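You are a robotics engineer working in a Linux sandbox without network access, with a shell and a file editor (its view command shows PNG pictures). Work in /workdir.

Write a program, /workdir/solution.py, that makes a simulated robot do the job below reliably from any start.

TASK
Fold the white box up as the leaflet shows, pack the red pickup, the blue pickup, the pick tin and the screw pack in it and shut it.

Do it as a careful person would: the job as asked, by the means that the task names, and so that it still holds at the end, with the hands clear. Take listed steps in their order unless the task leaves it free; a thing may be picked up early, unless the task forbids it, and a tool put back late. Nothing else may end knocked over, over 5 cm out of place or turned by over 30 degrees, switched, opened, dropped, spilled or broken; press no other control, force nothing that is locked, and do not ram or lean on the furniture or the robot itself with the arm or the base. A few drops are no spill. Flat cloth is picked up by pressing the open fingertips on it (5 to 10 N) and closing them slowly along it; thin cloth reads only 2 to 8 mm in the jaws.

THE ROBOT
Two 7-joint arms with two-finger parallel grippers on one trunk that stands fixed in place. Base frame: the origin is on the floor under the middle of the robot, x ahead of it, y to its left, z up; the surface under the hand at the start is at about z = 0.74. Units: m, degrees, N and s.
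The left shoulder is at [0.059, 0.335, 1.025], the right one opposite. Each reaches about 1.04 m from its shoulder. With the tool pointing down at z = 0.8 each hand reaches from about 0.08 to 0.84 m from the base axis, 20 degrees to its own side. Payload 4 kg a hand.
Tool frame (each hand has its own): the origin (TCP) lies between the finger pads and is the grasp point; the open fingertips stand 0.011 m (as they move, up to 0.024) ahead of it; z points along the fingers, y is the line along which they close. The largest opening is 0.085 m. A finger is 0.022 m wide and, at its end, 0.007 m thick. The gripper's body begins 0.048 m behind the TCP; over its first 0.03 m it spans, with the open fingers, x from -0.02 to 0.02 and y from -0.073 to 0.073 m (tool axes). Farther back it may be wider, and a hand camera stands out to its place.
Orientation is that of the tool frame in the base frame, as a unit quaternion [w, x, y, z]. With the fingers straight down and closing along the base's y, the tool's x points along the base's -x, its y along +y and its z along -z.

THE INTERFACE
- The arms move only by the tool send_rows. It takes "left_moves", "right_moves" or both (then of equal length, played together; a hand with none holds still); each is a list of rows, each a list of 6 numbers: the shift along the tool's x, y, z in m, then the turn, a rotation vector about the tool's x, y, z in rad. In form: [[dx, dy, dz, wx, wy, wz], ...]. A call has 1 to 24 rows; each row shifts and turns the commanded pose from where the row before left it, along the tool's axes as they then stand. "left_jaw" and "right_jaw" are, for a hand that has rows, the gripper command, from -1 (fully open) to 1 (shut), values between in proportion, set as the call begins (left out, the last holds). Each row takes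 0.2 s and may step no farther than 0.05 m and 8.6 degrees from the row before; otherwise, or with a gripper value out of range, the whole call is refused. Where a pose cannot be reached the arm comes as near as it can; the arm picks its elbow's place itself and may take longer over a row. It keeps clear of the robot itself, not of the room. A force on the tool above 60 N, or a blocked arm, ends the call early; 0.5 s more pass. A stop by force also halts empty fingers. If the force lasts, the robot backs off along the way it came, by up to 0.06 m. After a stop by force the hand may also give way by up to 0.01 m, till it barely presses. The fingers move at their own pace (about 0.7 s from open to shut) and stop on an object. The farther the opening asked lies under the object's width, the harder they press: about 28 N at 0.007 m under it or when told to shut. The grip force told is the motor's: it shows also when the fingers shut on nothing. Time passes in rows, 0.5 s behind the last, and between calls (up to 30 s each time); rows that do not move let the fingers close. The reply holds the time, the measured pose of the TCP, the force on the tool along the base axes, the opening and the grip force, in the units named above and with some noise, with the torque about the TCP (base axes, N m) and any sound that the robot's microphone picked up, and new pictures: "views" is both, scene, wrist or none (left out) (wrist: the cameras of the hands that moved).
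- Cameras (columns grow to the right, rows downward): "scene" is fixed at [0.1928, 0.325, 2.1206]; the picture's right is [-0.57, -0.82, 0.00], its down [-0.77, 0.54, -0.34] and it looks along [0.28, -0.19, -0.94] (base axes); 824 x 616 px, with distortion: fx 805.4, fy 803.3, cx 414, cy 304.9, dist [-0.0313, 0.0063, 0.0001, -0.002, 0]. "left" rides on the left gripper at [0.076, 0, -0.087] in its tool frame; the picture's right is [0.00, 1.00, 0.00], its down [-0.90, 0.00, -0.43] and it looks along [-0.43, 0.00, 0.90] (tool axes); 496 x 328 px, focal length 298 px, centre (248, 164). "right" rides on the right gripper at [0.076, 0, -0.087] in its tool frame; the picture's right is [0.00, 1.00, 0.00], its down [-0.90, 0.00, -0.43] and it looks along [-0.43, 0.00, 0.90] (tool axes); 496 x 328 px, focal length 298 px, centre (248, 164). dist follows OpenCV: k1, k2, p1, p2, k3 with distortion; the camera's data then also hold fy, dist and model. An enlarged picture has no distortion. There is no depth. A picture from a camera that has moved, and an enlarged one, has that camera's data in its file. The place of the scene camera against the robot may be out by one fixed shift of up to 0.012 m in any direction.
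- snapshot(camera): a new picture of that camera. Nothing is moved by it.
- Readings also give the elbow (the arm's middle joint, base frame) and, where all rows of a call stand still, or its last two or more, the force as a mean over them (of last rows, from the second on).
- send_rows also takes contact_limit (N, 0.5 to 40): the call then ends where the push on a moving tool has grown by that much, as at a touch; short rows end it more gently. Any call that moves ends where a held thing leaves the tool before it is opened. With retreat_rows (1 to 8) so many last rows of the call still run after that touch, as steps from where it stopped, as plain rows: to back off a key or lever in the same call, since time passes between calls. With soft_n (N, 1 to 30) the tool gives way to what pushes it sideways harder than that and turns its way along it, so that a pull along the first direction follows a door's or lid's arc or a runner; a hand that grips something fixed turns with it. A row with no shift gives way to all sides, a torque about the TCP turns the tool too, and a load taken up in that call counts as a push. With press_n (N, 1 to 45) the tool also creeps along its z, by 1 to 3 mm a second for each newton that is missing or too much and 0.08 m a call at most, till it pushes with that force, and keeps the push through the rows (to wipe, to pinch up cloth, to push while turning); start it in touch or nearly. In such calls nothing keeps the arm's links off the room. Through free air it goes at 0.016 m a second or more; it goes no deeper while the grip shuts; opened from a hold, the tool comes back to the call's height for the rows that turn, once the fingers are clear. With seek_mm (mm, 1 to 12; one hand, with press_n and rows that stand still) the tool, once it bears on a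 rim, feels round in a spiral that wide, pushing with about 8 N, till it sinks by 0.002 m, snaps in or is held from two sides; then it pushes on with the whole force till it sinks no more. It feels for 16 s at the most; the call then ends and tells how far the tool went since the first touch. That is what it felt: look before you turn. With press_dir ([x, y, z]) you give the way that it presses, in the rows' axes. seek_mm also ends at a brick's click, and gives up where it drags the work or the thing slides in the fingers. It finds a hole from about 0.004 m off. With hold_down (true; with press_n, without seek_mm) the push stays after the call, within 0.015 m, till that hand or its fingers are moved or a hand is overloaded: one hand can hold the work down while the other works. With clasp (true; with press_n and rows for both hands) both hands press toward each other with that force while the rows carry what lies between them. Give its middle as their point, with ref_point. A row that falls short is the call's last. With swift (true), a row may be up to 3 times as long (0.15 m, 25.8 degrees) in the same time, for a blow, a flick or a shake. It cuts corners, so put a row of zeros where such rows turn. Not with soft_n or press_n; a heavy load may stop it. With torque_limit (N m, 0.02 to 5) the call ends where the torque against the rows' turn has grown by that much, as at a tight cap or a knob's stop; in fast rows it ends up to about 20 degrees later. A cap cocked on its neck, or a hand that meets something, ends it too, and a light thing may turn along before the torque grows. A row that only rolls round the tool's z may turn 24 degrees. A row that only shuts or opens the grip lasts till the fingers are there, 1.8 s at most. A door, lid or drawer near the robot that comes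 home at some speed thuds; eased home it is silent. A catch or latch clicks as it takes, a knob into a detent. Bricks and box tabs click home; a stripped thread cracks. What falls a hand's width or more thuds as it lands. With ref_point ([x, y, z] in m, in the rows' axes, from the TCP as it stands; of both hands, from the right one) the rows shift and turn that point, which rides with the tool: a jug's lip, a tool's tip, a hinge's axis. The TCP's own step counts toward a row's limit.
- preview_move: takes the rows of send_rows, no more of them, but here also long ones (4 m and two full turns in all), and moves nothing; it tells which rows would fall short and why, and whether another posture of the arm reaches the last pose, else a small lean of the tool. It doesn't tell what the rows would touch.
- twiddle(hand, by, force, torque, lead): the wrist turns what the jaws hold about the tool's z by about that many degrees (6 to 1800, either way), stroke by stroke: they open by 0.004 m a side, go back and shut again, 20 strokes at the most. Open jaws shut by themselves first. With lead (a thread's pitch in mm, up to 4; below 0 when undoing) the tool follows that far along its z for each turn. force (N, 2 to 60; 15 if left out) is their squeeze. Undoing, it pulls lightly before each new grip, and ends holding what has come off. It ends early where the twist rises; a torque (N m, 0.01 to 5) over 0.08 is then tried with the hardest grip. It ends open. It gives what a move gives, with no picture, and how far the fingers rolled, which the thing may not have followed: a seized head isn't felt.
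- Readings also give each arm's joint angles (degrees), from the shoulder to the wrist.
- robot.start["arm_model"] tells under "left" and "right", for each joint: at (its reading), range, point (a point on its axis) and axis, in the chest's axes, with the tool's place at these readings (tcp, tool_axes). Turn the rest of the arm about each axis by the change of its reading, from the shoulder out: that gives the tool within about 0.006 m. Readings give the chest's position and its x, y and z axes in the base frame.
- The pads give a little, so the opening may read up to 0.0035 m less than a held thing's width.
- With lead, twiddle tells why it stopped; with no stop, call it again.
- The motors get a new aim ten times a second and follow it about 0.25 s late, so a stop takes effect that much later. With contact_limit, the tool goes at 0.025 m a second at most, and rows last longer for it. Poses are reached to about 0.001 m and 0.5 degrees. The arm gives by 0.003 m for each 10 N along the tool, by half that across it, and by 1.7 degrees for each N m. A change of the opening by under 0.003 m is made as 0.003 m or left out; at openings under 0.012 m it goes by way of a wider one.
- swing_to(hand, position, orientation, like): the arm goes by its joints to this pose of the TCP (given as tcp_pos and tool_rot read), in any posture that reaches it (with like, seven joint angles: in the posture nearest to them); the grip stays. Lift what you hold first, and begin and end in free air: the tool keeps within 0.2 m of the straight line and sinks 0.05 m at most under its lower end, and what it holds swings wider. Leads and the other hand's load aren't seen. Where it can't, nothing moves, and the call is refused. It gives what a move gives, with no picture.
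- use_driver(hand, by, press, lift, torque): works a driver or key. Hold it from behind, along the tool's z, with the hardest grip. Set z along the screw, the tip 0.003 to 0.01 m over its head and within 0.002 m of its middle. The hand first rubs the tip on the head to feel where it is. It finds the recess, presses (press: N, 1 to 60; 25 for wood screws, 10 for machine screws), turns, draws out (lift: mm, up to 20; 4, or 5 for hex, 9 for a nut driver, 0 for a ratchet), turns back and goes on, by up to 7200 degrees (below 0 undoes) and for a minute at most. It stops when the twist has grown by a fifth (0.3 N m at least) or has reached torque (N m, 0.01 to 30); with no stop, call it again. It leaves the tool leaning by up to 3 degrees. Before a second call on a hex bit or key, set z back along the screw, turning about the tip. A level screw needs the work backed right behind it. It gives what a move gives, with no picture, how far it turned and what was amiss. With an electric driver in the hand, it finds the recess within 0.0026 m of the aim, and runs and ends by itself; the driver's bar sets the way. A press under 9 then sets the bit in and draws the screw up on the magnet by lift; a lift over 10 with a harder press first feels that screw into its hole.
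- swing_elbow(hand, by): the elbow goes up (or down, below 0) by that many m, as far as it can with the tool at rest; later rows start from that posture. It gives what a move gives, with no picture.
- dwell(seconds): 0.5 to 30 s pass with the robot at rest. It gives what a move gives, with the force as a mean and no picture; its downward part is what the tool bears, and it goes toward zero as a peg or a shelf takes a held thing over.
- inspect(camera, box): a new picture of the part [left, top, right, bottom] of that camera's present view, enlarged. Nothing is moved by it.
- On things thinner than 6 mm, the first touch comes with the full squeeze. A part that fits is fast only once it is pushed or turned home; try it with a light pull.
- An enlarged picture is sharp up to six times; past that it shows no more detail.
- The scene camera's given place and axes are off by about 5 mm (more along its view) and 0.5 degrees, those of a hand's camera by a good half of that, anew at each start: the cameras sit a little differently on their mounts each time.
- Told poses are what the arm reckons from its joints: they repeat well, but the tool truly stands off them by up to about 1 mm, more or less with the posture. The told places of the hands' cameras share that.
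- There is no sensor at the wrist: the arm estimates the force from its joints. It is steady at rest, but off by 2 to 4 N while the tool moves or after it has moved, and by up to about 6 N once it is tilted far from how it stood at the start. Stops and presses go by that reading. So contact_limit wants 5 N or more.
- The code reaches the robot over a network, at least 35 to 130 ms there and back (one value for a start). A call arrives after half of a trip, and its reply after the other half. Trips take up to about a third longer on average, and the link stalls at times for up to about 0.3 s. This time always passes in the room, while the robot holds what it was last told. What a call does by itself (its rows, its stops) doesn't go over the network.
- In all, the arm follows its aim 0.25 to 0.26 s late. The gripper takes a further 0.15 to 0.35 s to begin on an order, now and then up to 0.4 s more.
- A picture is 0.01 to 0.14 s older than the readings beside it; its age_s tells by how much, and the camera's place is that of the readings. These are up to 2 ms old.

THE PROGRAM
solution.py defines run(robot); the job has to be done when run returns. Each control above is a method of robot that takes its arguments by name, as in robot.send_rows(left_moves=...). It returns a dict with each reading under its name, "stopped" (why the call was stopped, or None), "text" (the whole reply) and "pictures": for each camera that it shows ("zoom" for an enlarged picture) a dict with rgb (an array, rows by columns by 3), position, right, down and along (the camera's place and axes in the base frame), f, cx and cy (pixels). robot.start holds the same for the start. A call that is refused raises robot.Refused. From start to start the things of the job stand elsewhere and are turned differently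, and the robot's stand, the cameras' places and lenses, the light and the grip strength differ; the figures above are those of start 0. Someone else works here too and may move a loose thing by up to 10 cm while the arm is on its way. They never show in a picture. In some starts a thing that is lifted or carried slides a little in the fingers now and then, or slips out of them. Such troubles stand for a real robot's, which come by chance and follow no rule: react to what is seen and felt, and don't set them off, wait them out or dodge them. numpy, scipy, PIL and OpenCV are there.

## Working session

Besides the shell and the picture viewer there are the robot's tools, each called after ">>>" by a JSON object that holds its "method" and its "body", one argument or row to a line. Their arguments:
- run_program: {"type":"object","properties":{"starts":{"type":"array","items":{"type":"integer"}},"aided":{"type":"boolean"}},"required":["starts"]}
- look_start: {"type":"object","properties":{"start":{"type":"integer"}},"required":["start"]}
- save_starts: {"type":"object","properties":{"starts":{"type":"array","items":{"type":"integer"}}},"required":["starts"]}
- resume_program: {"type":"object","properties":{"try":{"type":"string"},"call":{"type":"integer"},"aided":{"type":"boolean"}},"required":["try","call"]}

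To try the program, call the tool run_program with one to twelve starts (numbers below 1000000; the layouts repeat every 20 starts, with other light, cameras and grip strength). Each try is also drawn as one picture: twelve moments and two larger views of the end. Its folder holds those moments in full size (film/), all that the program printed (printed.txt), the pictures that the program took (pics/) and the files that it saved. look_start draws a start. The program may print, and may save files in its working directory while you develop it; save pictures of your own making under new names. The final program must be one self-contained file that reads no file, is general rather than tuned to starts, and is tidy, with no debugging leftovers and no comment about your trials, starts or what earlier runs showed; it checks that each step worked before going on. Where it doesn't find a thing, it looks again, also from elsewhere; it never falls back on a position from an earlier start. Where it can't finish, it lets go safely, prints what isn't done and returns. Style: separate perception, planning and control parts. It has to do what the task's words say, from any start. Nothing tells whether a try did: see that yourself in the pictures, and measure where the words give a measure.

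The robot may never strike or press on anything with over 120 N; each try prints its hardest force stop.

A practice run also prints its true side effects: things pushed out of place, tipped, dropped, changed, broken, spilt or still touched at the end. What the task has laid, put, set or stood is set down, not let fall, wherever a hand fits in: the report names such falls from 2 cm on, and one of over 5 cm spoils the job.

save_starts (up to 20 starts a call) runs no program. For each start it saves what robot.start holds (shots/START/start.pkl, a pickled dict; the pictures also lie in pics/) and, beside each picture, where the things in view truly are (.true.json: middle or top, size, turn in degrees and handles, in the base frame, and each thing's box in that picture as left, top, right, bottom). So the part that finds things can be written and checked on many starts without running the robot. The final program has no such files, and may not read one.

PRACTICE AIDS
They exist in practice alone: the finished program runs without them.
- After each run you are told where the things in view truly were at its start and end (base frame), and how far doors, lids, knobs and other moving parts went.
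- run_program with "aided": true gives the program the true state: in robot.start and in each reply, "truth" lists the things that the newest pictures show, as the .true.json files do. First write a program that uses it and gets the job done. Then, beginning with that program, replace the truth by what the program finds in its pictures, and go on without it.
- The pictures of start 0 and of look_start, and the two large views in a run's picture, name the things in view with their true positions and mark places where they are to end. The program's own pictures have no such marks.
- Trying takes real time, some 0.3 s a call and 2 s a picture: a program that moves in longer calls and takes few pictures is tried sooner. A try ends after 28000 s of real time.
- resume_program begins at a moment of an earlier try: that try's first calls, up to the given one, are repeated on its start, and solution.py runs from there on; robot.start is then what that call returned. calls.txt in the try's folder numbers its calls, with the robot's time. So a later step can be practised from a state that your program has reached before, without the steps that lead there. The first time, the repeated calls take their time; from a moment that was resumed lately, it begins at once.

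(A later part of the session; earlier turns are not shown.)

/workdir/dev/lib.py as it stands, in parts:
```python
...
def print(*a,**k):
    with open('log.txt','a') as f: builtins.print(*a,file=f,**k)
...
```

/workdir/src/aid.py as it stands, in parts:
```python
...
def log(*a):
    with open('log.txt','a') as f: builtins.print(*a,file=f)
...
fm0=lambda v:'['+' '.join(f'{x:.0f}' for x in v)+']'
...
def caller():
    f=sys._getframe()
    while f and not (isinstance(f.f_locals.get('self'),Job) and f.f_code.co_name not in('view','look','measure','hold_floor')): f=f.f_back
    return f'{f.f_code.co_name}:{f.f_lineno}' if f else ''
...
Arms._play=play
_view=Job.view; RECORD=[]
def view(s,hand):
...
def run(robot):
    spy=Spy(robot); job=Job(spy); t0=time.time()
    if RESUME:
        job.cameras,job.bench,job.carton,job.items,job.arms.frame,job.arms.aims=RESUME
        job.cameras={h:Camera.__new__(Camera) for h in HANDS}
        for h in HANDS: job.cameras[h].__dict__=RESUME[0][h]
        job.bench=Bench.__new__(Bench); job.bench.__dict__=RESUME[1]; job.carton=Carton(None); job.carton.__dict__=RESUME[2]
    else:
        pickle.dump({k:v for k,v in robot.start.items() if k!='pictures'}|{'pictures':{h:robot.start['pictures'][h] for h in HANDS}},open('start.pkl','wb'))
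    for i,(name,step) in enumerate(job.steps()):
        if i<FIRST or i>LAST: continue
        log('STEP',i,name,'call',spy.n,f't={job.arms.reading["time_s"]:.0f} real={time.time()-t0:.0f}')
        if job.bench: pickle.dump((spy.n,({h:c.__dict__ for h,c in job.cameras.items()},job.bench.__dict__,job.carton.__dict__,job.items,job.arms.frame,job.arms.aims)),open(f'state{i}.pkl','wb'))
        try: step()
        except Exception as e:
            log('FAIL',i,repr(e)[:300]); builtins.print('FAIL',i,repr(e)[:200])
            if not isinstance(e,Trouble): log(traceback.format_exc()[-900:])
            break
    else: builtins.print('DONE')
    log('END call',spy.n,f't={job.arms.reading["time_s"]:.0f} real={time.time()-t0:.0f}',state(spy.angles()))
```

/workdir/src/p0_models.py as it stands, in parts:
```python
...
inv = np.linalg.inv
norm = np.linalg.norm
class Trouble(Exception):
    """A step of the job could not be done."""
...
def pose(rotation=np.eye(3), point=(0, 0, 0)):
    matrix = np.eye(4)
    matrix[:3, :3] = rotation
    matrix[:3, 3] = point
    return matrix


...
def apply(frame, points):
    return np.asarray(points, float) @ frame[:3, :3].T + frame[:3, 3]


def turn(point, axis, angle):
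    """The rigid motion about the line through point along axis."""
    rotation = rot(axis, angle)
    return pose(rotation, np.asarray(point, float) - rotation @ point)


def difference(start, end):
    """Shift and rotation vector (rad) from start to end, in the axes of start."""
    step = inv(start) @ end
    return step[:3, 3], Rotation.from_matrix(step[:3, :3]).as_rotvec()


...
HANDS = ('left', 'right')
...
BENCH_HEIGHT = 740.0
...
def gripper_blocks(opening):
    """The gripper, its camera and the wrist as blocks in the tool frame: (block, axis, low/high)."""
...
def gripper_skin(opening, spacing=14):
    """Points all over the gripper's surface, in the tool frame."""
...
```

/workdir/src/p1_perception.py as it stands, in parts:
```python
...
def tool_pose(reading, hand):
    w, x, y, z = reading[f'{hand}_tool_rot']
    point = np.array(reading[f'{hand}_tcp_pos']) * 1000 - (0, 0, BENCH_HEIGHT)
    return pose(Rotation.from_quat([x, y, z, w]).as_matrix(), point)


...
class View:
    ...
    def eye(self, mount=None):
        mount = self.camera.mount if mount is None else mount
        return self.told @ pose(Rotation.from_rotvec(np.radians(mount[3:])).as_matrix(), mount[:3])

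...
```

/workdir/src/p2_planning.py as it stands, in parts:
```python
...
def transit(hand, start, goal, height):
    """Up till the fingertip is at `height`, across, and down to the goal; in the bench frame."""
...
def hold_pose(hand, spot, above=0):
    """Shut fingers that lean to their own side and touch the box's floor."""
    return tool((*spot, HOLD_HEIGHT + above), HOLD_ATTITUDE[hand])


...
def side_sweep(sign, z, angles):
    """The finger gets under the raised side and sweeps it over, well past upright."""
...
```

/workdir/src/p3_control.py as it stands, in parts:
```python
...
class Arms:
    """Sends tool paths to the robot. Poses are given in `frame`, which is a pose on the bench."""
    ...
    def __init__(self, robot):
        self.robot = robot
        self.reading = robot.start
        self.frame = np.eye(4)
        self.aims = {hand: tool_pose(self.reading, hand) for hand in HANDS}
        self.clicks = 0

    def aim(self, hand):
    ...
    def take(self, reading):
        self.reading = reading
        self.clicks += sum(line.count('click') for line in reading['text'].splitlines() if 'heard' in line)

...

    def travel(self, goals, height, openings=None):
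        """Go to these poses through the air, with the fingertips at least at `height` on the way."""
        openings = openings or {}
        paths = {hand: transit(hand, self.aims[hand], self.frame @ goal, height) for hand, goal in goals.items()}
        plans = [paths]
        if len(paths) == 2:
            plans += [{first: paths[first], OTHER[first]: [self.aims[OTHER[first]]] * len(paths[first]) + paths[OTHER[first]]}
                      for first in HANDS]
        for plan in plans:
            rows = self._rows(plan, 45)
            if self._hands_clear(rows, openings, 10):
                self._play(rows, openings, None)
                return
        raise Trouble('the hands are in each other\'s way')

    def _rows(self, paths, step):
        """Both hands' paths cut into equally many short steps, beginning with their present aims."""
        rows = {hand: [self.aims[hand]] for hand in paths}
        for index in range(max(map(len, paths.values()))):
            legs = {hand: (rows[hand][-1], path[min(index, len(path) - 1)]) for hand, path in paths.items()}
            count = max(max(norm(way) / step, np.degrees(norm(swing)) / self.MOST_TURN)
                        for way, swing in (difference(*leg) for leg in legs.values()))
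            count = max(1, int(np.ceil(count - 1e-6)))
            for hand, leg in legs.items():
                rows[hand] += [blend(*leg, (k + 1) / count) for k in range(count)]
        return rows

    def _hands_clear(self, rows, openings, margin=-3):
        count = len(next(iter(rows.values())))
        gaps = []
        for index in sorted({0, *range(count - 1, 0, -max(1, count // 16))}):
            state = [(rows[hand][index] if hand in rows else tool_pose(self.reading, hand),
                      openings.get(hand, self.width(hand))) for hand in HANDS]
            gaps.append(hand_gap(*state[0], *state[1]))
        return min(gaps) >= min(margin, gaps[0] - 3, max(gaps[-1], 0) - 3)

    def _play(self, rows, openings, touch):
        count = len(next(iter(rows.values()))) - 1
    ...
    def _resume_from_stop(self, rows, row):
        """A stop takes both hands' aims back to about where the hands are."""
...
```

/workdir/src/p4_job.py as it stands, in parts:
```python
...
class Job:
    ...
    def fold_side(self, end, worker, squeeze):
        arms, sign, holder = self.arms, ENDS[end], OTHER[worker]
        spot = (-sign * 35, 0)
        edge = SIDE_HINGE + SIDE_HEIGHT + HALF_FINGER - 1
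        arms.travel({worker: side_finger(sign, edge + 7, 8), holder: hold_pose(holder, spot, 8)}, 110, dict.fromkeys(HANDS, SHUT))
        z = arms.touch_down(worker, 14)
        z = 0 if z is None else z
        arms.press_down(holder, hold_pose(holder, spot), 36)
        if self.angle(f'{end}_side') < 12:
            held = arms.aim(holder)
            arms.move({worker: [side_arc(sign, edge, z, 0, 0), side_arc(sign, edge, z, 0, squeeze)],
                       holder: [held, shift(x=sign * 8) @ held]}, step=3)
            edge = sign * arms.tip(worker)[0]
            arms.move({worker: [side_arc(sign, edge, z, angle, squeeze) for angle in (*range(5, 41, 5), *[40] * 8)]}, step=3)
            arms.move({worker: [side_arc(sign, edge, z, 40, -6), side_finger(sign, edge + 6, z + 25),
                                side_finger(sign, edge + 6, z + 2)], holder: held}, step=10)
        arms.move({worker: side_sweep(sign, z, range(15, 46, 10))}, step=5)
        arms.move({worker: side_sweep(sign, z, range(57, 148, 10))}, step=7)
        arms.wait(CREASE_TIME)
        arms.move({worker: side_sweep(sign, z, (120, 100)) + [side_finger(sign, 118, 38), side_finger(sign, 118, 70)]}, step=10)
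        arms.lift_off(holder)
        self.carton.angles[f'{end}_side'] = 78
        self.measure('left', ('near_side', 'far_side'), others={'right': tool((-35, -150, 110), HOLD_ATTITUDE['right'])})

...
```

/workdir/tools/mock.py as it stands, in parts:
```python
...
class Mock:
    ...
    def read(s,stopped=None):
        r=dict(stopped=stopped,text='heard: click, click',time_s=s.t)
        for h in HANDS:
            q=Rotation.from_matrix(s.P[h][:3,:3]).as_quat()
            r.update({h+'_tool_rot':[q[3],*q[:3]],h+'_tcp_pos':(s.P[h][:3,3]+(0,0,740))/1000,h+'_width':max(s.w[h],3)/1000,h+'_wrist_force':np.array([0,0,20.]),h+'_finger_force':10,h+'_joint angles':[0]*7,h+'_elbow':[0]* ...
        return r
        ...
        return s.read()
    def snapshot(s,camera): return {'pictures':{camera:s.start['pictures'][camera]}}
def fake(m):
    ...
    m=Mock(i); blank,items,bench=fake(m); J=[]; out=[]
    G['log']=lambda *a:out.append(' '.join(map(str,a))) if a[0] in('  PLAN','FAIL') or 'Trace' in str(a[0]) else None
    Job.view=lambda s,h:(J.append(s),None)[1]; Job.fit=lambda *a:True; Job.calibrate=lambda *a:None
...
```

```bash
cd /workdir; python3 - <<'E'
s=open('src/aid.py').read()
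s=s.replace("log('FAIL',i,repr(e)[:300]);","log('FAIL',i,repr(e)[:300],[(f.name,f.lineno) for f in traceback.extract_tb(e.__traceback__)][1:-1]);")
s=s.replace("_view=Job.view;","""_hg=hand_gap; GAPS=[]
def hand_gap(*a): GAPS.append(_hg(*a)); return GAPS[-1]
_hc=Arms._hands_clear
def hc(s,*a):
    GAPS.clear(); r=_hc(s,*a)
    if not r or min(GAPS)<3: log('  GAP',caller(),r,fm0(GAPS))
    return r
Arms._hands_clear=hc
_view=Job.view;""")
open('src/aid.py','w').write(s)
s=open('tools/mock.py').read()
s=s.replace("('  PLAN','FAIL')","('  PLAN','FAIL','  GAP')")
open('tools/mock.py','w').write(s)
E
./mk truth; python3 tools/mock.py 2
```

```text
2 t=88 folding_site [503 156 0] [] from [504 146 -2] front 345 wall 645 ;   GAP fold_side:1141 False [33 32 31 29 26 24 22 20 13 7 2 -3 -7] ; FAIL 2 Trouble('the hands would run into each other') [('fold_sides', 1121), ('achieve', 1040), ('<lambda>', 1121), ('fold_side', 1141)] {} {}
```

```bash
cd /workdir; cat > /tmp/g.py <<'E'
exec(open('/workdir/src/p0_models.py').read()+open('/workdir/src/p1_perception.py').read()+open('/workdir/src/p2_planning.py').read())
def detail(A,wa,B,wb):
    P=apply(inv(B)@A,gripper_skin(wa)); blocks=gripper_blocks(wb); o=np.maximum(blocks[:,:,0]-P[:,None],P[:,None]-blocks[:,:,1])
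    g=np.where(o.max(2)>0,norm(np.maximum(o,0),axis=2),o.max(2)); i,j=np.unravel_index(g.argmin(),g.shape); print(g.min().round(1),gripper_skin(wa)[i].round(),j,apply(A,gripper_skin(wa)[i]).round())
if __name__=='__main__':
  for sg,h in((-1,'left'),(1,'right')):
    for x in (35,45):
        detail(side_sweep(sg,0,[147])[0],0,hold_pose(h,(-sg*x,0)),0)
E
python3 /tmp/g.py
```

```text
23.9 [ -35.   35. -135.] 9 [-33.  35. 181.]
33.7 [ -35.   35. -135.] 9 [-33.  35. 181.]
-6.9 [  98.  -12. -116.] 8 [-30. -12. 162.]
-1.4 [  70.  -45. -136.] 9 [ -2. -45. 182.]
```

```bash
cd /workdir; cat > /tmp/g2.py <<'E'
exec(open('/tmp/g.py').read().split("if __name")[0])
for spot in((-35,-12),(-35,-22),(-42,-15),(-20,-25)):
    print(spot,min(hand_gap(f,0,hold_pose('right',spot),0) for f in side_sweep(1,0,range(90,148,8))).round(1))
E
python3 /tmp/g2.py; sed -i 's/spot = (-sign \* 35, 0)/spot = (-sign * 38, -sign * 18)/' src/p4_job.py; ./mk truth; python3 tools/mock.py 2
```

```text
(-35, -12) -5.7
(-35, -22) 4.3
(-42, -15) 0.5
(-20, -25) 3.1
2 t=465 folding_site [503 156 0] [] from [504 146 -2] front 345 wall 645 ;   GAP fold_side:1141 True [44 43 42 40 38 35 31 24 19 13 7 3 0] ;   GAP fold_side:1143 True [0 4 11 17 23 31 39 45 48 48 49 51] ; packing_site [473 116 0] {} {'fold_side:1141': 0}
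```

```bash
cd /workdir; sed -i 's/spot = (-sign \* 38, -sign \* 18)/spot = (-sign * 38, -sign * 22)/' src/p4_job.py; ./mk truth; time python3 tools/mock.py $(seq 0 19) | sed 's/folding_site/F/; s/packing_site/P/; s/front [0-9]* wall [0-9]*//' | cut -c1-330
```

```text
0 t=504 F [543 212 0] ['blue pickup'] from [558 232 -12]  ; parking [636 -56 0] ; P [473 122 0] ; parking [696 -128 0] {} {'fold_side:1141': 4}
1 t=492 F [451 215 0] ['blue pickup'] from [449 265 1]  ; parking [504 -104 0] ; P [471 125 0] {} 
2 t=465 F [503 156 0] [] from [504 146 -2]  ; P [473 116 0] {} 
3 t=468 F [495 147 0] [] from [508 177 19]  ; P [475 77 0] {} 
4 t=492 F [419 67 0] [] from [397 57 -9]  ; P [449 37 0] ; parking [516 -164 22] {} 
5 t=504 F [545 234 0] ['red pickup'] from [530 274 0]  ; parking [456 -44 0] ; P [495 134 0] ; parking [588 -44 0] {} 
6 t=487 F [353 199 0] [] from [358 239 -28]  ; P [353 119 0] ; parking [456 -56 0] {'fold_ear:1169l': 246, 'fold_ear:1170l': 250, 'pinch_lid:1278l': 236, 'pinch_lid:1280l': 219, 'pinch_lid:1282l': 237, 'fold_lid_part:1252l': 245, 'fold_lid_part:1262l': 244, 'fold_lid_part:1263l': 244} 
7 t=486 F [535 189 0] [] from [539 189 7]  ; P [475 119 0] ; parking [696 -128 -13] {} 
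8 t=514 F [550 213 0] ['blue pickup'] from [580 283 2]  ; parking [648 -56 0] ; P [470 123 0] ; parking [696 -128 0] {} 
9 t=468 F [487 210 0] [] from [486 240 -8]  ; P [467 120 0] {} 
10 t=463 F [445 199 0] [] from [445 199 16]  ; P [465 119 0] {} 
11 t=486 F [566 101 0] [] from [570 101 -23]  ; P [506 101 0] ; parking [648 -68 76] {'lead_wings_in:1404l': 728} 
12 t=466 F [482 86 0] [] from [481 86 -6]  ; P [472 86 0] {} 
13 t=484 F [490 260 0] ['blue pickup'] from [521 290 28]  ; parking [372 4 0] ; P [460 190 0] {'carry:1342r': 726, 'pack_item:1378r': 730} 
14 t=481 F [525 192 0] [] from [545 192 16]  ; P [475 122 0] ; parking [708 -188 -97] {} 
15 t=503 F [505 195 0] [] from [509 165 20]  ; P [475 125 0] ; parking [480 -152 -156] ; parking [696 -128 0] {'pick:1302r': 226, 'pick:1317r': 226, 'pick:1318r': 250, 'carry:1335r': 741, 'carry:1338r': 739, 'carry:1339r': 739, 'carry:1340r': 737, 'carry:1342r': 747} 
16 t=462 F [455 87 0] [] from [452 87 -7]  ; P [465 37 0] {} 
17 t=467 F [527 117 0] [] from [511 97 23]  ; P [477 117 0] {} 
18 t=475 F [410 129 0] [] from [379 129 3]  ; P [420 119 0] {} 
19 t=467 F [430 208 0] [] from [453 208 16]  ; P [440 118 0] {} 
real	1m47.382s
user	1m47.529s
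sys	0m0.612s
```

>>> {"method": "run_program", "body": {
  "starts": [2],
  "aided": true
}}

```text
start 2: the program ran to its end; ended at 53 s after 39 calls; force stops 0; side effects: order box is still touched; picture: runs/043_start2/film.png
truly, at the start (base frame, m): white box middle [0.504, 0.146, 0.741], turned -2.0 degrees; red pickup middle [0.416, -0.113, 0.75], turned 70.0 degrees; white box inside top [0.504, 0.147, 0.743], turned -2.0 degrees; blue pickup middle [0.518, -0.115, 0.75], turned 83.0 degrees; pick tin middle [0.604, -0.086, 0.749], turned -160.0 degrees; screw pack middle [0.676, -0.196, 0.749], turned 71.0 degrees; cream dome knob middle [0.51, -0.275, 0.749], turned 90.0 degrees; white box back wall middle [0.508, 0.246, 0.741], turned to -0.0 degrees (shut 90.0, open 0.0); control pot middle [0.489, -0.341, 0.756], turned -82.0 degrees; cream dome knob middle [0.58, -0.275, 0.749], turned 90.0 degrees; white box left back ear middle [0.397, 0.25, 0.741], turned to 0.0 degrees (shut 90.0, open 0.0); control pot middle [0.559, -0.338, 0.756], turned -102.0 degrees; white box lid middle [0.512, 0.342, 0.741], turned to 0.0 degrees (shut 90.0, open 0.0); white box left lid wing middle [0.412, 0.349, 0.741], turned to 0.0 degrees (shut 90.0, open 0.0); white box left side middle [0.393, 0.15, 0.741], turned to 0.0 degrees (shut 90.0, open 0.0); white box right back ear middle [0.618, 0.241, 0.741], turned to 0.0 degrees (shut 90.0, open 0.0)
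truly, at the end (base frame, m): white box middle [0.503, 0.15, 0.741], turned -2.0 degrees; red pickup middle [0.416, -0.113, 0.75], turned 70.0 degrees; white box inside top [0.503, 0.152, 0.743], turned -2.0 degrees; blue pickup middle [0.518, -0.115, 0.75], turned 83.0 degrees; pick tin middle [0.604, -0.086, 0.749], turned -160.0 degrees; screw pack middle [0.676, -0.196, 0.749], turned 71.0 degrees; white box left side middle [0.393, 0.154, 0.742], turned to 0.0 degrees (shut 90.0, open 0.0); white box back wall middle [0.506, 0.251, 0.741], turned to -0.0 degrees (shut 90.0, open 0.0); white box right side middle [0.614, 0.147, 0.742], turned to 0.0 degrees (shut 90.0, open 0.0); white box right back ear middle [0.617, 0.247, 0.742], turned to 0.0 degrees (shut 90.0, open 0.0); white box left back ear middle [0.396, 0.254, 0.742], turned to 0.0 degrees (shut 90.0, open 0.0); white box left front ear middle [0.389, 0.051, 0.742], turned to 0.0 degrees (shut 90.0, open 0.0); white box front wall middle [0.5, 0.049, 0.742], turned to 0.0 degrees (shut 90.0, open 0.0); white box right front ear middle [0.61, 0.044, 0.742], turned to 0.0 degrees (shut 90.0, open 0.0); white box lid middle [0.509, 0.346, 0.741], turned to -0.0 degrees (shut 90.0, open 0.0); white box wall top middle [0.499, 0.022, 0.742], turned to -0.0 degrees (shut 90.0, open 0.0)
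truly, parts that move: white box back wall turns from 90 (shut) to 0 (open) degrees: -0 at the start, -0 to -0 on the way, -0 at the end; white box left back ear turns from 90 (shut) to 0 (open) degrees: 0 at the start, 0 to 0 on the way, 0 at the end; white box lid turns from 90 (shut) to 0 (open) degrees: 0 at the start, 0 to 0 on the way, -0 at the end; white box left lid wing turns from 90 (shut) to 0 (open) degrees: 0 at the start, 0 to 0 on the way, 0 at the end; white box left side turns from 90 (shut) to 0 (open) degrees: 0 at the start, 0 to 0 on the way, 0 at the end; white box right back ear turns from 90 (shut) to 0 (open) degrees: 0 at the start, 0 to 0 on the way, 0 at the end; white box inner wall turns from 90 (shut) to 0 (open) degrees: 0 at the start, 0 to 0 on the way, -0 at the end; white box wall top turns from 90 (shut) to 0 (open) degrees: -0 at the start, -0 to -0 on the way, -0 at the end
FAIL 2 Trouble('the arm was stopped (stopped in row 7 (left hand): the arm was blocked (upper arm on something outside); the commanded pose is now the measured one)')
```

```bash
cd /workdir; ./pr last
```

```text
STEP 0 find the box and the things call 0 t=0 real=0
1 survey:1056 l [412.9 239.9 320.7] e[-0 -0 0] F[0 0 0] w85 s533 J-34,85,160 E0.36 | r [440.5 -150.3 325.2] e[-0 -0 0] F[1 -1 1] w85 s555 J-75,89,126 
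7 survey:1056 l [379.7 290.1 317.5] e[0 0 0] F[-0 1 1] w85 s379 J-28,54,9 E0.26 | r [379.3 -130.1 317.6] e[0 -0 0] F[1 -0 -2] w85 s429 J-58,55,-44 
12 survey:1063 l [0.5 20.9 247.5] e[0 0 0] F[1 1 3] w85 s518 J-31,67,93 E0.41 | r [-20.6 -380.0 266.9] e[0 -0 -0] F[-2 1 -1] w85 s429 J-58,47,-52 
17 survey:1065 r [-19.5 -170.3 246.6] e[0 1 -0] F[1 -0 -0] w85 s548 J-80,64,25 | l [-40.4 150.4 267.1] e[0 0 0] F[2 -1 1] w85 s385 J-16,39,10 E0.33 
STEP 1 lay the blank out with room around it call 21 t=24 real=15
  PLAN choose_folding_site [502.0 155.5 0.0] [] from [503.6 145.5 -2.5] front 352 wall 688
22 make_room:1096 l [-20.8 40.2 237.4] e[-0 0 0] F[0 -1 2] w85 s401 J-21,37,-43 E0.33 | r [-29.0 -230.0 179.9] e[1 -0 -0] F[2 -0 -3] w85 s539 J-69,78,22 
  FIT 024_make_room [503.6 145.5 -2.5] moved [0.0 -0.0 -0.0] 
25 drag_blank:1108 l [0.4 30.6 0.3] e[0 1 0] F[1 1 1] w85 s476 J-17,37,-34 E0.30 
26 drag_blank:1109 l [1.2 30.8 -10.9] e[1 1 2] F[-1 1 7] w85 s475 J-17,35,-34 E0.29 
27 drag_blank:1109 l [1.2 30.8 -11.0] e[1 1 5] F[-2 1 13] w86 s475 J-17,35,-35 E0.29 
28 drag_blank:1109 l [1.3 30.8 -11.0] e[1 1 5] F[-2 1 13] w86 s475 J-17,35,-34 E0.29 
29 drag_blank:1111 l [-0.4 37.1 -11.4] e[3 -3 5] F[1 -3 10] w86 s469 J-16,34,-35 E0.30 
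30 drag_blank:1112 l [-2.6 40.7 3.5] e[1 1 -0] F[1 2 0] w85 s470 J-17,37,-35 E0.30 
31 drag_blank:1114 l [-20.7 40.8 237.6] e[0 1 0] F[-1 0 2] w85 s401 J-20,37,-43 E0.33 
  FIT 033_drag_blank [501.6 151.4 -1.8] moved [-0.4 -4.1 -1.8] 
STEP 2 fold the sides up call 33 t=40 real=27
34 fold_side:1128 r [-151.2 -0.5 7.5] e[1 -1 -0] F[0 -1 -1] w0 s573 J-70,76,77 | l [38.4 20.4 19.2] e[0 -2 2] F[2 -3 2] w0 s491 J-60,38,77 E0.59 
35 fold_side:1129 r [-150.8 -0.0 0.6] e[1 -0 0] F[-0 0 -2] w0 s573 J-70,75,77 STOP  row 7 (right hand):  changed by as much as was asked; the commanded p
36 fold_side:1131 l [39.1 21.2 9.6] e[1 -1 8] F[-1 2 14] w0 s491 J-59,38,78 E0.59 
37 fold_side:1131 l [39.2 21.1 9.3] e[1 -1 20] F[-7 7 37] w0 s492 J-59,38,78 E0.59 
38 fold_side:1131 l [39.3 21.1 9.3] e[1 -1 20] F[-7 6 36] w0 s492 J-59,38,78 E0.59 
39 fold_side:1134 r [-143.5 -0.5 0.5] e[-0 -0 -0] F[0 -2 0] w0 s577 J-70,75,79 | l [39.5 19.8 10.0] e[0 -2 20] F[1 0 4] w0 s493 J-59,38,78 E0.59 STOP  row 7 (left hand): the arm was blocked 
FAIL 2 Trouble('the arm was stopped (stopped in row 7 (left hand): the arm was blocked (upper arm on something outside); the commanded pose is now the measured one)') [('fold_sides', 1121), 
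END call 39 t=53 real=38 
```

```bash
cd /workdir; python3 - <<'E'
s=open('src/p2_planning.py').read()
s=s.replace('''def hand_gap(''','''class ArmModel:
    """The joints of one arm, in the bench frame."""

    def __init__(self, start, hand):
        model = start['arm_model'][hand]
        chest = pose(np.transpose(start['chest axes']), np.array(start['chest position']) * 1000 - (0, 0, BENCH_HEIGHT))
        self.points = apply(chest, np.array(model['point']) * 1000)
        self.axes = np.array(model['axis']) @ chest[:3, :3].T
        self.rest = np.array(model['at'])
        self.limits = np.array(model['range']).T + [[4], [-4]]
        self.tool = chest @ pose(np.transpose(model['tool_axes']), np.array(model['tcp']) * 1000)

    def tool_at(self, joints):
        frame = np.eye(4)
        for point, axis, angle in zip(self.points, self.axes, joints - self.rest):
            frame = frame @ turn(point, axis, angle)
        return frame @ self.tool

    def upright_posture(self, goal, joints):
        """Joint angles near these that reach the goal with the elbow straight up."""
        def errors(trial):
            way, swing = difference(goal, self.tool_at(trial))
            return np.r_[way, 300 * swing, 0.1 * trial[2]]

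        return least_squares(errors, np.clip(joints, *self.limits + [[1], [-1]]), bounds=self.limits, max_nfev=40).x


def hand_gap(''')
open('src/p2_planning.py','w').write(s)
s=open('src/p3_control.py').read()
a=s.index("    def travel("); b=s.index("    def _rows(")
s=s[:a]+'''    def travel(self, goals, height, openings=None):
        """Go to these poses through the air, one hand after the other, with the fingertips at `height` or above."""
        openings = openings or {}
        paths = {hand: transit(hand, self.aims[hand], self.frame @ goal, height) for hand, goal in goals.items()}
        for order in (list(paths), list(paths)[::-1]):
            plan = {hand: [self.aims[hand]] * (len(paths[hand]) * place) + paths[hand] for place, hand in enumerate(order)}
            if self._hands_clear(self._rows(plan, 45), openings, 10):
                break
        else:
            raise Trouble("the hands are in each other's way")
        for hand in order:
            jaws = {hand: openings[hand]} if hand in openings else {}
            path = paths[hand]
            if hand == 'left':
                if norm(path[0][:3, 3] - self.aims[hand][:3, 3]) > 1:
                    self._play(self._rows({hand: path[:1]}, 45), {}, None)
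                self._swing(hand, path[1:-1])
                path = path[-1:]
            self._play(self._rows({hand: path}, 45), jaws, None)

    def _swing(self, hand, path):
        """Go by the joints with the elbow up; left to itself, it strays toward the wall beside the bench."""
        way, swing = difference(self.aims[hand], path[-1])
        stride = 1 if norm(way) > 300 or norm(swing) > 1.7 else 2 if norm(way) > 150 or norm(swing) > 0.6 else 4
        joints = np.array(self.reading[f'{hand}_joint angles'])
        for index, frame in enumerate(path, 1):
            joints = self.models[hand].upright_posture(frame, joints)
            if index % stride == 0:
                x, y, z, w = Rotation.from_matrix(frame[:3, :3]).as_quat()
                self.take(self.robot.swing_to(hand=hand, position=((frame[:3, 3] + (0, 0, BENCH_HEIGHT)) / 1000).tolist(),
                                              orientation=[w, x, y, z], like=joints.tolist()))
                if self.reading['stopped']:
                    self._resume_from_stop({}, 0)
                    raise Trouble(f"the arm was stopped ({self.reading['stopped']})")
                self.aims[hand] = frame

'''+s[b:]
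s=s.replace("        self.clicks = 0\n","        self.models = {hand: ArmModel(robot.start, hand) for hand in HANDS}\n        self.clicks = 0\n",1)
open('src/p3_control.py','w').write(s)
s=open('src/aid.py').read()
s=s.replace("_hg=hand_gap;","""_sw=Arms._swing
def sw(s,hand,path):
    t=s.reading['time_s']; _sw(s,hand,path); r=s.reading
    if VERBOSE: log(s.robot.n,'swing',fm0(r[hand+'_joint angles']),f"E{r['left_elbow'][1]:.2f} {r['time_s']-t:.1f}s")
Arms._swing=sw; VERBOSE=True
_hg=hand_gap;""")
open('src/aid.py','w').write(s)
s=open('tools/mock.py').read()
s=s.replace("h+'_joint angles':[0]*7","h+'_joint angles':s.q[h]").replace("s.t=0;","s.t=0; s.q={h:s.start[h+'_joint angles'] for h in HANDS};")
s=s.replace("    def snapshot(","""    def swing_to(s,hand,position,orientation,like):
        s.P[hand]=tool_pose({hand+'_tool_rot':orientation,hand+'_tcp_pos':position},hand); s.q[hand]=like; s.t+=2
        w,r=difference(ArmModel(s.start,hand).tool_at(np.array(like)),s.P[hand])
        if norm(w)>2 or norm(r)>.01 or abs(like[2])>20: s.bad[caller()+'swing']=np.round(like)
        return s.read()
    def snapshot(""")
open('tools/mock.py','w').write(s)
E
./mk truth; python3 tools/mock.py 2 | cut -c1-600; python3 -c "
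import pickle; s=pickle.load(open('shots/2/start.pkl','rb')); print(s['chest axes'], s['arm_model']['left']['tool_axes'])"
```

```text
2 t=561 folding_site [503 156 0] [] from [504 146 -2] front 345 wall 645 ;   GAP fold_side:1177 False [112 92 59 27 30 -4 -31 -35 -19 -15 2 31 45 64 84 86 90] ;   GAP fold_side:1195 False [70 63 33 18 4 3 -17 -28 -39 -27 -7 22 28 33 61 71 100 114] ;   GAP fold_back_ears:1279 False [19 20 35 27 24 27 30 22 11 4 -5 -5 -11 -8 -11 -11 -9 -11 -9 -4 4 14 27 38 52 54] ; packing_site [473 116 0] {} {'fold_side:1190': 4}
[[1.0, 0.0004, 0.0], [-0.0004, 1.0, 0.0], [0.0, 0.0, 1.0]] [[-1.0, 0.0007, 0.0012], [0.0007, 1.0, 0.0001], [-0.0012, 0.0001, -1.0]]
```

>>> {"method": "run_program", "body": {
  "starts": [2],
  "aided": true
}}

```text
start 2: the program ran to its end; ended at 410 s after 180 calls; force stops 0; side effects: order box is still touched; picture: runs/044_start2/film.png
truly, at the start (base frame, m): white box middle [0.504, 0.146, 0.741], turned -2.0 degrees; red pickup middle [0.416, -0.113, 0.75], turned 70.0 degrees; white box inside top [0.504, 0.147, 0.743], turned -2.0 degrees; blue pickup middle [0.518, -0.115, 0.75], turned 83.0 degrees; pick tin middle [0.604, -0.086, 0.749], turned -160.0 degrees; screw pack middle [0.676, -0.196, 0.749], turned 71.0 degrees; cream dome knob middle [0.51, -0.275, 0.749], turned 90.0 degrees; white box back wall middle [0.508, 0.246, 0.741], turned to -0.0 degrees (shut 90.0, open 0.0); control pot middle [0.489, -0.341, 0.756], turned -82.0 degrees; cream dome knob middle [0.58, -0.275, 0.749], turned 90.0 degrees; white box left back ear middle [0.397, 0.25, 0.741], turned to 0.0 degrees (shut 90.0, open 0.0); control pot middle [0.559, -0.338, 0.756], turned -102.0 degrees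; white box lid middle [0.512, 0.342, 0.741], turned to 0.0 degrees (shut 90.0, open 0.0); white box left lid wing middle [0.412, 0.349, 0.741], turned to 0.0 degrees (shut 90.0, open 0.0); white box left side middle [0.393, 0.15, 0.741], turned to 0.0 degrees (shut 90.0, open 0.0); white box right back ear middle [0.618, 0.241, 0.741], turned to 0.0 degrees (shut 90.0, open 0.0)
truly, at the end (base frame, m): white box middle [0.509, 0.148, 0.741], turned -2.0 degrees; red pickup middle [0.416, -0.113, 0.75], turned 70.0 degrees; white box inside top [0.509, 0.15, 0.743], turned -2.0 degrees; blue pickup middle [0.518, -0.115, 0.75], turned 83.0 degrees; pick tin middle [0.604, -0.086, 0.749], turned -160.0 degrees; screw pack middle [0.676, -0.196, 0.749], turned 71.0 degrees; white box back wall middle [0.513, 0.249, 0.742], turned to 0.0 degrees (shut 90.0, open 0.0); white box right back ear middle [0.605, 0.245, 0.765], turned to -1.0 degrees (shut 90.0, open 0.0); white box left back ear middle [0.422, 0.252, 0.765], turned to -1.0 degrees (shut 90.0, open 0.0); white box right side middle [0.6, 0.144, 0.765], turned to 79.3 degrees (shut 90.0, open 0.0); white box left side middle [0.418, 0.152, 0.765], turned to 79.4 degrees (shut 90.0, open 0.0); white box lid middle [0.517, 0.344, 0.742], turned to -0.0 degrees (shut 90.0, open 0.0); white box right front ear middle [0.569, 0.067, 0.77], turned to 78.9 degrees (shut 90.0, open 0.0); white box left front ear middle [0.443, 0.072, 0.77], turned to 78.6 degrees (shut 90.0, open 0.0); white box inner wall middle [0.505, 0.059, 0.799], turned to 37.4 degrees (shut 90.0, open 0.0); white box front wall middle [0.505, 0.055, 0.759], turned to 47.9 degrees (shut 90.0, open 0.0)
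truly, parts that move: white box back wall turns from 90 (shut) to 0 (open) degrees: -0 at the start, -0 to -0 on the way, 0 at the end; white box left back ear turns from 90 (shut) to 0 (open) degrees: 0 at the start, -4.3 to 0 on the way, -1 at the end; white box lid turns from 90 (shut) to 0 (open) degrees: 0 at the start, 0 to 0 on the way, -0 at the end; white box left lid wing turns from 90 (shut) to 0 (open) degrees: 0 at the start, 0 to 0 on the way, 0 at the end; white box left side turns from 90 (shut) to 0 (open) degrees: 0 at the start, 0 to 136.6 on the way, 79.4 at the end; white box right back ear turns from 90 (shut) to 0 (open) degrees: 0 at the start, -3.9 to 0 on the way, -1 at the end; white box inner wall turns from 90 (shut) to 0 (open) degrees: 0 at the start, -0.6 to 67.8 on the way, 37.4 at the end; white box wall top turns from 90 (shut) to 0 (open) degrees: -0 at the start, -0 to 97.5 on the way, 54.7 at the end
FAIL 4 Trouble('the inner wall does not roll over')
```

```bash
cd /workdir; ./pr last 'STEP|FIT|FAIL|PLAN|END|STOP|heard' 220; ./pr last '^[0-9]' 150 | sed -n '1,48p' | cut -d' ' -f1,2,3- | sed -E 's/ e\[[^]]*\] F\[[^]]*\] w[0-9]+//g' | awk 'NR%1==0' | cut -c1-110 | head -40
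```

```text
STEP 0 find the box and the things call 0 t=0 real=0
STEP 1 lay the blank out with room around it call 35 t=55 real=31
  PLAN choose_folding_site [502.0 155.5 0.0] [] from [503.6 145.5 -2.5] front 352 wall 688
  FIT 041_make_room [503.6 145.5 -2.5] moved [0.0 -0.0 -0.0] 
  FIT 054_drag_blank [501.8 150.6 -1.6] moved [-0.2 -4.9 -1.6] 
STEP 2 fold the sides up call 54 t=79 real=48
59 fold_side:1178 r [-151.6 -1.2 0.0] e[0 -1 0] F[-2 -1 -0] w0 s572 J-70,75,76 STOP  row 7 (right hand):  changed by as much as was asked; the commanded p
  FIT 077_fold_side [504.4 151.0 -1.9] moved [2.6 0.5 -0.3] ns=79
84 fold_side:1178 l [151.7 -0.0 -1.0] e[-0 -0 0] F[-2 -1 2] w0 s628 J-1,58,164 E0.23 STOP  row 7 (left hand):  changed by as much as was asked; the commanded po
  FIT 104_fold_side [504.2 152.6 -1.6] moved [-0.3 1.6 0.3] ns=79 fs=79
STEP 3 fold the front ears in call 104 t=212 real=161
  FIT 121_action [505.8 151.1 -2.0] moved [1.6 -1.4 -0.4] ns=75 nfe=79 fs=75 ffe=79
STEP 4 raise the front wall and lock the inner wall call 121 t=265 real=212
123 raise_front:1234 r [0.2 -192.3 0.2] e[0 1 0] F[-1 -1 -1] w0 s531 J-52,58,15 STOP  row 7 (right hand):  changed by as much as was asked; the commanded p
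  FIT 138_raise_front [508.6 150.2 -2.0] moved [2.9 -0.8 0.1] fr=45 top=26 ns=74 nfe=79 fs=74 ffe=79
  FIT 152_roll_inner_wall [509.2 149.5 -2.3] moved [0.6 -0.6 -0.3] fr=51 top=75 in=37 ns=79 nfe=79 fs=79 ffe=79
  FIT 166_roll_inner_wall [509.2 148.5 -2.3] moved [0.0 -1.0 0.0] fr=48 top=75 in=37 ns=79 nfe=79 fs=79 ffe=79
  FIT 180_roll_inner_wall [509.2 148.3 -2.3] moved [0.0 -0.2 0.0] fr=48 top=75 in=37 ns=79 nfe=79 fs=79 ffe=79
FAIL 4 Trouble('the inner wall does not roll over') [('fold_front', 1227)]
END call 180 t=410 real=369 ns=79 fs=79 nfe=79 ffe=79 fr=48 in=37
1 swing [13 10 -0 88 -1 85 167] E0.32 2.2s
2 survey:1105 l [413.4 240.3 320.7] s533 J-0,85,167 E0.32 
3 survey:1105 r [441.3 -149.8 325.9] s555 J-75,88,127 
11 swing [11 -18 -1 120 6 52 -15] E0.36 12.3s
12 survey:1105 l [379.3 289.7 317.2] s379 J-1,52,-15 E0.36 
14 survey:1105 r [379.1 -129.7 317.2] s429 J-59,55,-44 
20 swing [-5 22 -0 92 -27 71 105] E0.35 7.9s
21 survey:1112 l [-0.1 20.6 247.5] s518 J-0,71,105 E0.35 
22 survey:1112 r [-20.6 -380.3 266.8] s429 J-57,47,-52 
27 survey:1114 r [-19.9 -170.5 246.9] s548 J-81,63,25 
28 survey:1114 l [-0.4 20.6 249.6] s519 J-0,71,105 E0.35 
30 swing [-0 -3 5 119 -3 39 7] E0.34 6.4s
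31 survey:1114 l [-40.7 150.3 266.8] s385 J5,39,7 E0.34 
37 swing [24 6 -2 116 19 37 -39] E0.32 5.0s
38 make_room:1145 l [-20.6 40.0 236.7] s401 J-2,36,-39 E0.32 
39 make_room:1145 r [-29.5 -230.9 180.1] s539 J-69,78,22 
43 swing [19 37 -0 99 0 44 -17] E0.25 3.1s
44 drag_blank:1157 l [0.2 30.7 -0.9] s476 J-0,35,-17 E0.24 
45 drag_blank:1158 l [0.3 30.0 -10.9] s475 J-0,34,-17 E0.24 
46 drag_blank:1158 l [0.3 30.0 -11.1] s475 J-0,34,-17 E0.24 
47 drag_blank:1158 l [0.3 30.0 -11.1] s475 J-0,34,-17 E0.24 
48 drag_blank:1160 l [-1.0 37.0 -11.8] s469 J-0,32,-17 E0.25 
49 drag_blank:1161 l [-3.2 39.9 3.4] s470 J0,35,-18 E0.25 
50 drag_blank:1163 l [0.2 29.7 110.6] s494 J0,51,-18 E0.27 
51 swing [25 6 -0 116 18 37 -38] E0.32 2.0s
52 drag_blank:1163 l [-20.8 39.8 236.9] s401 J-0,37,-38 E0.32 
56 swing [-8 42 -3 96 -46 58 129] E0.38 10.1s
57 fold_side:1177 l [38.2 21.8 17.3] s490 J-5,49,139 E0.39 
58 fold_side:1177 r [-151.8 -0.5 7.5] s572 J-70,75,77 
59 fold_side:1178 r [-151.6 -1.2 0.0] s572 J-70,75,76 STOP  row 7 (right hand):  changed by as much as was ask
60 fold_side:1180 l [38.1 22.2 9.1] s491 J-5,49,140 E0.40 
61 fold_side:1180 l [38.1 22.2 9.0] s491 J-6,49,140 E0.40 
62 fold_side:1180 l [38.3 22.2 8.9] s491 J-6,49,140 E0.40 
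63 fold_side:1183 r [-144.5 -0.5 0.5] s582 J-70,75,80 | l [38.3 22.2 9.0] s483 J-6,47,142 E0.40 
64 fold_side:1186 r [-136.8 -0.3 24.1] s588 J-71,78,82  ns=29
65 fold_side:1187 r [-150.7 -0.6 2.4] s573 J-70,74,77 | l [40.3 22.0 9.0] s491 J-6,48,140 E0.40  ns=1
66 fold_side:1189 r [-133.4 -0.5 22.4] s587 J-71,77,81  ns=36
67 fold_side:1190 r [-70.1 0.4 26.6] s619 J-71,80,90  ns=136
69 fold_side:1192 r [-118.8 -0.9 70.8] s599 J-73,82,84  ns=79
70 fold_side:1193 l [38.2 22.3 37.6] s490 J-5,51,136 E0.39 
```

```bash
cd /workdir; ./pr last '^(12[2-9]|13[0-9]|14[0-9]|15[0-2]) ' 150 | sed -E 's/ s[0-9]+ J[-0-9,]+//'; cut -c1-130 runs/025_start2/log.txt | sed -E 's/l\.|left |right //g' | head -24
```

```text
122 raise_front:1233 r [-0.7 -191.9 6.8] e[-1 1 -0] F[-1 0 -1] w0 
123 raise_front:1234 r [0.2 -192.3 0.2] e[0 1 0] F[-1 -1 -1] w0 STOP  row 7 (right hand):  changed by as much as was asked; the comman
124 raise_front:1236 l [0.5 50.7 9.0] e[1 1 6] F[-4 3 15] w0 E0.41 
125 raise_front:1236 l [0.6 50.6 8.8] e[1 1 13] F[-7 5 29] w0 E0.42 
126 raise_front:1236 l [0.6 50.5 8.8] e[1 0 13] F[-7 5 29] w0 E0.42 
127 raise_front:1238 r [0.5 -188.8 0.5] e[0 -9 0] F[-3 -15 4] w0 
129 raise_front:1240 r [0.8 -155.6 49.9] e[1 -3 4] F[-1 -6 6] w0  top=57 in=14
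130 raise_front:1241 r [0.2 -198.7 9.1] e[0 0 0] F[-0 1 1] w0  top=27 in=-1
131 raise_front:1242 r [-0.4 -167.1 7.7] e[-0 0 -0] F[-1 -1 -0] w0  top=30
133 raise_front:1243 r [-0.1 -62.6 77.4] e[-0 -0 0] F[2 -2 0] w0  nfe=91 ffe=91 fr=82 top=48 in=7
135 raise_front:1245 r [-0.4 -184.7 74.9] e[-0 0 -0] F[0 1 1] w0  nfe=79 fr=45 top=28 in=1
136 raise_front:1247 r [-0.2 -79.7 207.0] e[-0 1 -0] F[-2 -1 -3] w85  ffe=79
139 roll_inner_wall:1251 r [-0.1 -180.6 62.7] e[-0 1 -1] F[-1 1 1] w46 
140 roll_inner_wall:1253 r [0.0 -101.1 77.9] e[0 1 1] F[-1 -0 2] w46  nfe=84 ffe=84 fr=74 top=35
142 roll_inner_wall:1254 r [-0.0 -65.5 28.1] e[-0 2 2] F[1 -0 2] w46  ns=89 fs=89 nfe=93 ffe=93 fr=90 top=91 in=34
143 roll_inner_wall:1256 r [-0.3 -60.8 23.4] e[-0 1 2] F[1 -1 4] w37  nfe=90 ffe=90 top=97
144 roll_inner_wall:1256 r [-0.1 -63.9 20.9] e[-0 2 3] F[1 -1 5] w30 g4  in=46
145 roll_inner_wall:1256 r [-0.4 -68.2 18.4] e[-0 2 2] F[2 -0 4] w22 g5  in=61
146 roll_inner_wall:1256 r [-0.5 -68.9 18.5] e[-1 4 4] F[1 3 6] w21 g16  in=65
147 roll_inner_wall:1257 r [-0.5 -69.1 18.6] e[-0 4 4] F[1 2 6] w20 g24  top=93 in=68
148 roll_inner_wall:1258 r [-0.7 -68.9 19.3] e[-1 4 5] F[-0 0 2] w40  fr=88 top=86 in=58
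149 roll_inner_wall:1259 r [0.2 -71.4 75.8] e[0 2 1] F[0 1 -0] w40  ns=79 fs=79 nfe=79 ffe=79 fr=51 top=55 in=37
150 roll_inner_wall:1261 r [0.5 -59.6 197.1] e[0 1 0] F[-1 0 -1] w85 
1 rel r [-0.3 -183.9 75.4] e[-0.3 1.1 0.0] 0.1d F[0.1 -0.1 -0.8] w0.0  front wall=45 wall top=26 inner wall=5 side=75 fr
2 pre r [-0.7 -160.0 58.5] e[-0.7 1.4 -0.8] 0.3d F[0.8 0.3 0.2] w46.0  front wall=45 wall top=26 inner wall=5 side=75 fr
3 raise r [-0.9 -101.1 77.8] e[-0.9 1.2 0.4] 0.5d F[0.3 -1.9 -1.3] w46.0  front wall=74 wall top=32 inner wall=7 side=75 left
4 (80, 38, 8, 39, 46, 15) r [-0.3 -85.8 77.0] e[-0.3 1.0 0.1] 0.6d F[-0.7 -0.1 1.1] w46.0  front wall=82 wall top=36 inner wall=8 
5 (88, 40, 8, 39, 46, 10) r [-0.4 -73.1 76.0] e[-0.4 1.3 0.7] 0.7d F[0.8 -1.7 0.1] w46.0  front wall=90 wall top=37 inner wall=9 l
6 (88, 55, 12, 39, 46, 5) r [-0.5 -63.5 68.3] e[-0.5 1.8 1.7] 0.5d F[0.5 -2.5 1.5] w46.4  front wall=94 wall top=45 inner wall=13 
7 (88, 70, 14, 38, 46, 0) r [-0.4 -58.6 60.3] e[-0.4 2.6 3.8] 0.5d F[-0.4 -1.3 5.0] w46.8  front wall=93 wall top=54 inner wall=19
8 (88, 80, 14, 37, 46, 0) r [-0.3 -56.2 55.3] e[-0.3 4.5 6.5] 0.7d F[-0.6 1.1 8.9] w47.5  front wall=93 wall top=55 inner wall=25 
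9 (88, 85, 22, 36, 46, 0) r [-0.2 -55.8 47.0] e[-0.2 5.9 7.0] 1.0d F[-0.6 1.9 9.9] w48.0  front wall=92 wall top=57 inner wall=36 
10 (88, 85, 34, 36, 46, 0) r [-0.4 -61.4 33.6] e[-0.4 2.0 1.0] 0.5d F[-0.1 -1.8 3.0] w46.8  front wall=90 wall top=65 inner wall=5
11 (88, 85, 46, 35, 46, 0) r [-0.3 -64.5 29.2] e[-0.3 2.9 2.9] 0.6d F[1.0 -1.6 4.3] w46.8  front wall=91 wall top=66 inner wall=61
    {'wall top': 65.7, 'inner wall': 60.6, 'front wall': 90.6, 'back wall': 0.0, 'front ear': 93.9, 'back ear': -1.1, '
14 w36 r [-0.5 -60.4 23.2] e[-0.5 1.6 1.9] 0.3d F[0.5 -1.9 2.4] w36.0  front wall=91 wall top=71 inner wall=63 side=88 f
15 w28 r [-0.7 -65.5 19.1] e[-0.7 0.5 1.1] 0.5d F[0.3 -2.5 0.9] w27.6  front wall=89 wall top=74 inner wall=76 side=88 f
16 w20 r [-0.9 -69.6 17.0] e[-0.9 0.4 0.5] 0.3d F[-1.8 -2.4 0.3] w18.7  front wall=89 wall top=72 inner wall=92 side=88 
17 w14 r [-1.3 -71.5 16.0] e[-1.3 1.5 1.3] 0.2d F[-0.7 -0.5 -1.3] w14.9 stopped in row 3 (hand): the held thing the too
18 shut r [-0.1 -71.8 16.1] e[-0.1 1.2 1.4] 0.2d F[0.4 -2.5 -0.7] w9.2  front wall=90 wall top=72 inner wall=109 side=88 left
    {'wall top': 71.6, 'inner wall': 108.6, 'front wall': 90.0, 'back wall': -0.0, 'front ear': 89.6, 'back ear': -1.1,
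20 open r [-0.2 -71.8 16.2] e[-0.2 1.2 1.5] 0.2d F[-0.1 0.6 -1.5] w40.4  front wall=90 wall top=71 inner wall=108 side=88 lef
    {'wall top': 70.8, 'inner wall': 107.9, 'front wall': 89.8, 'back wall': 0.0, 'front ear': 89.6, 'back ear': -1.1, 
```

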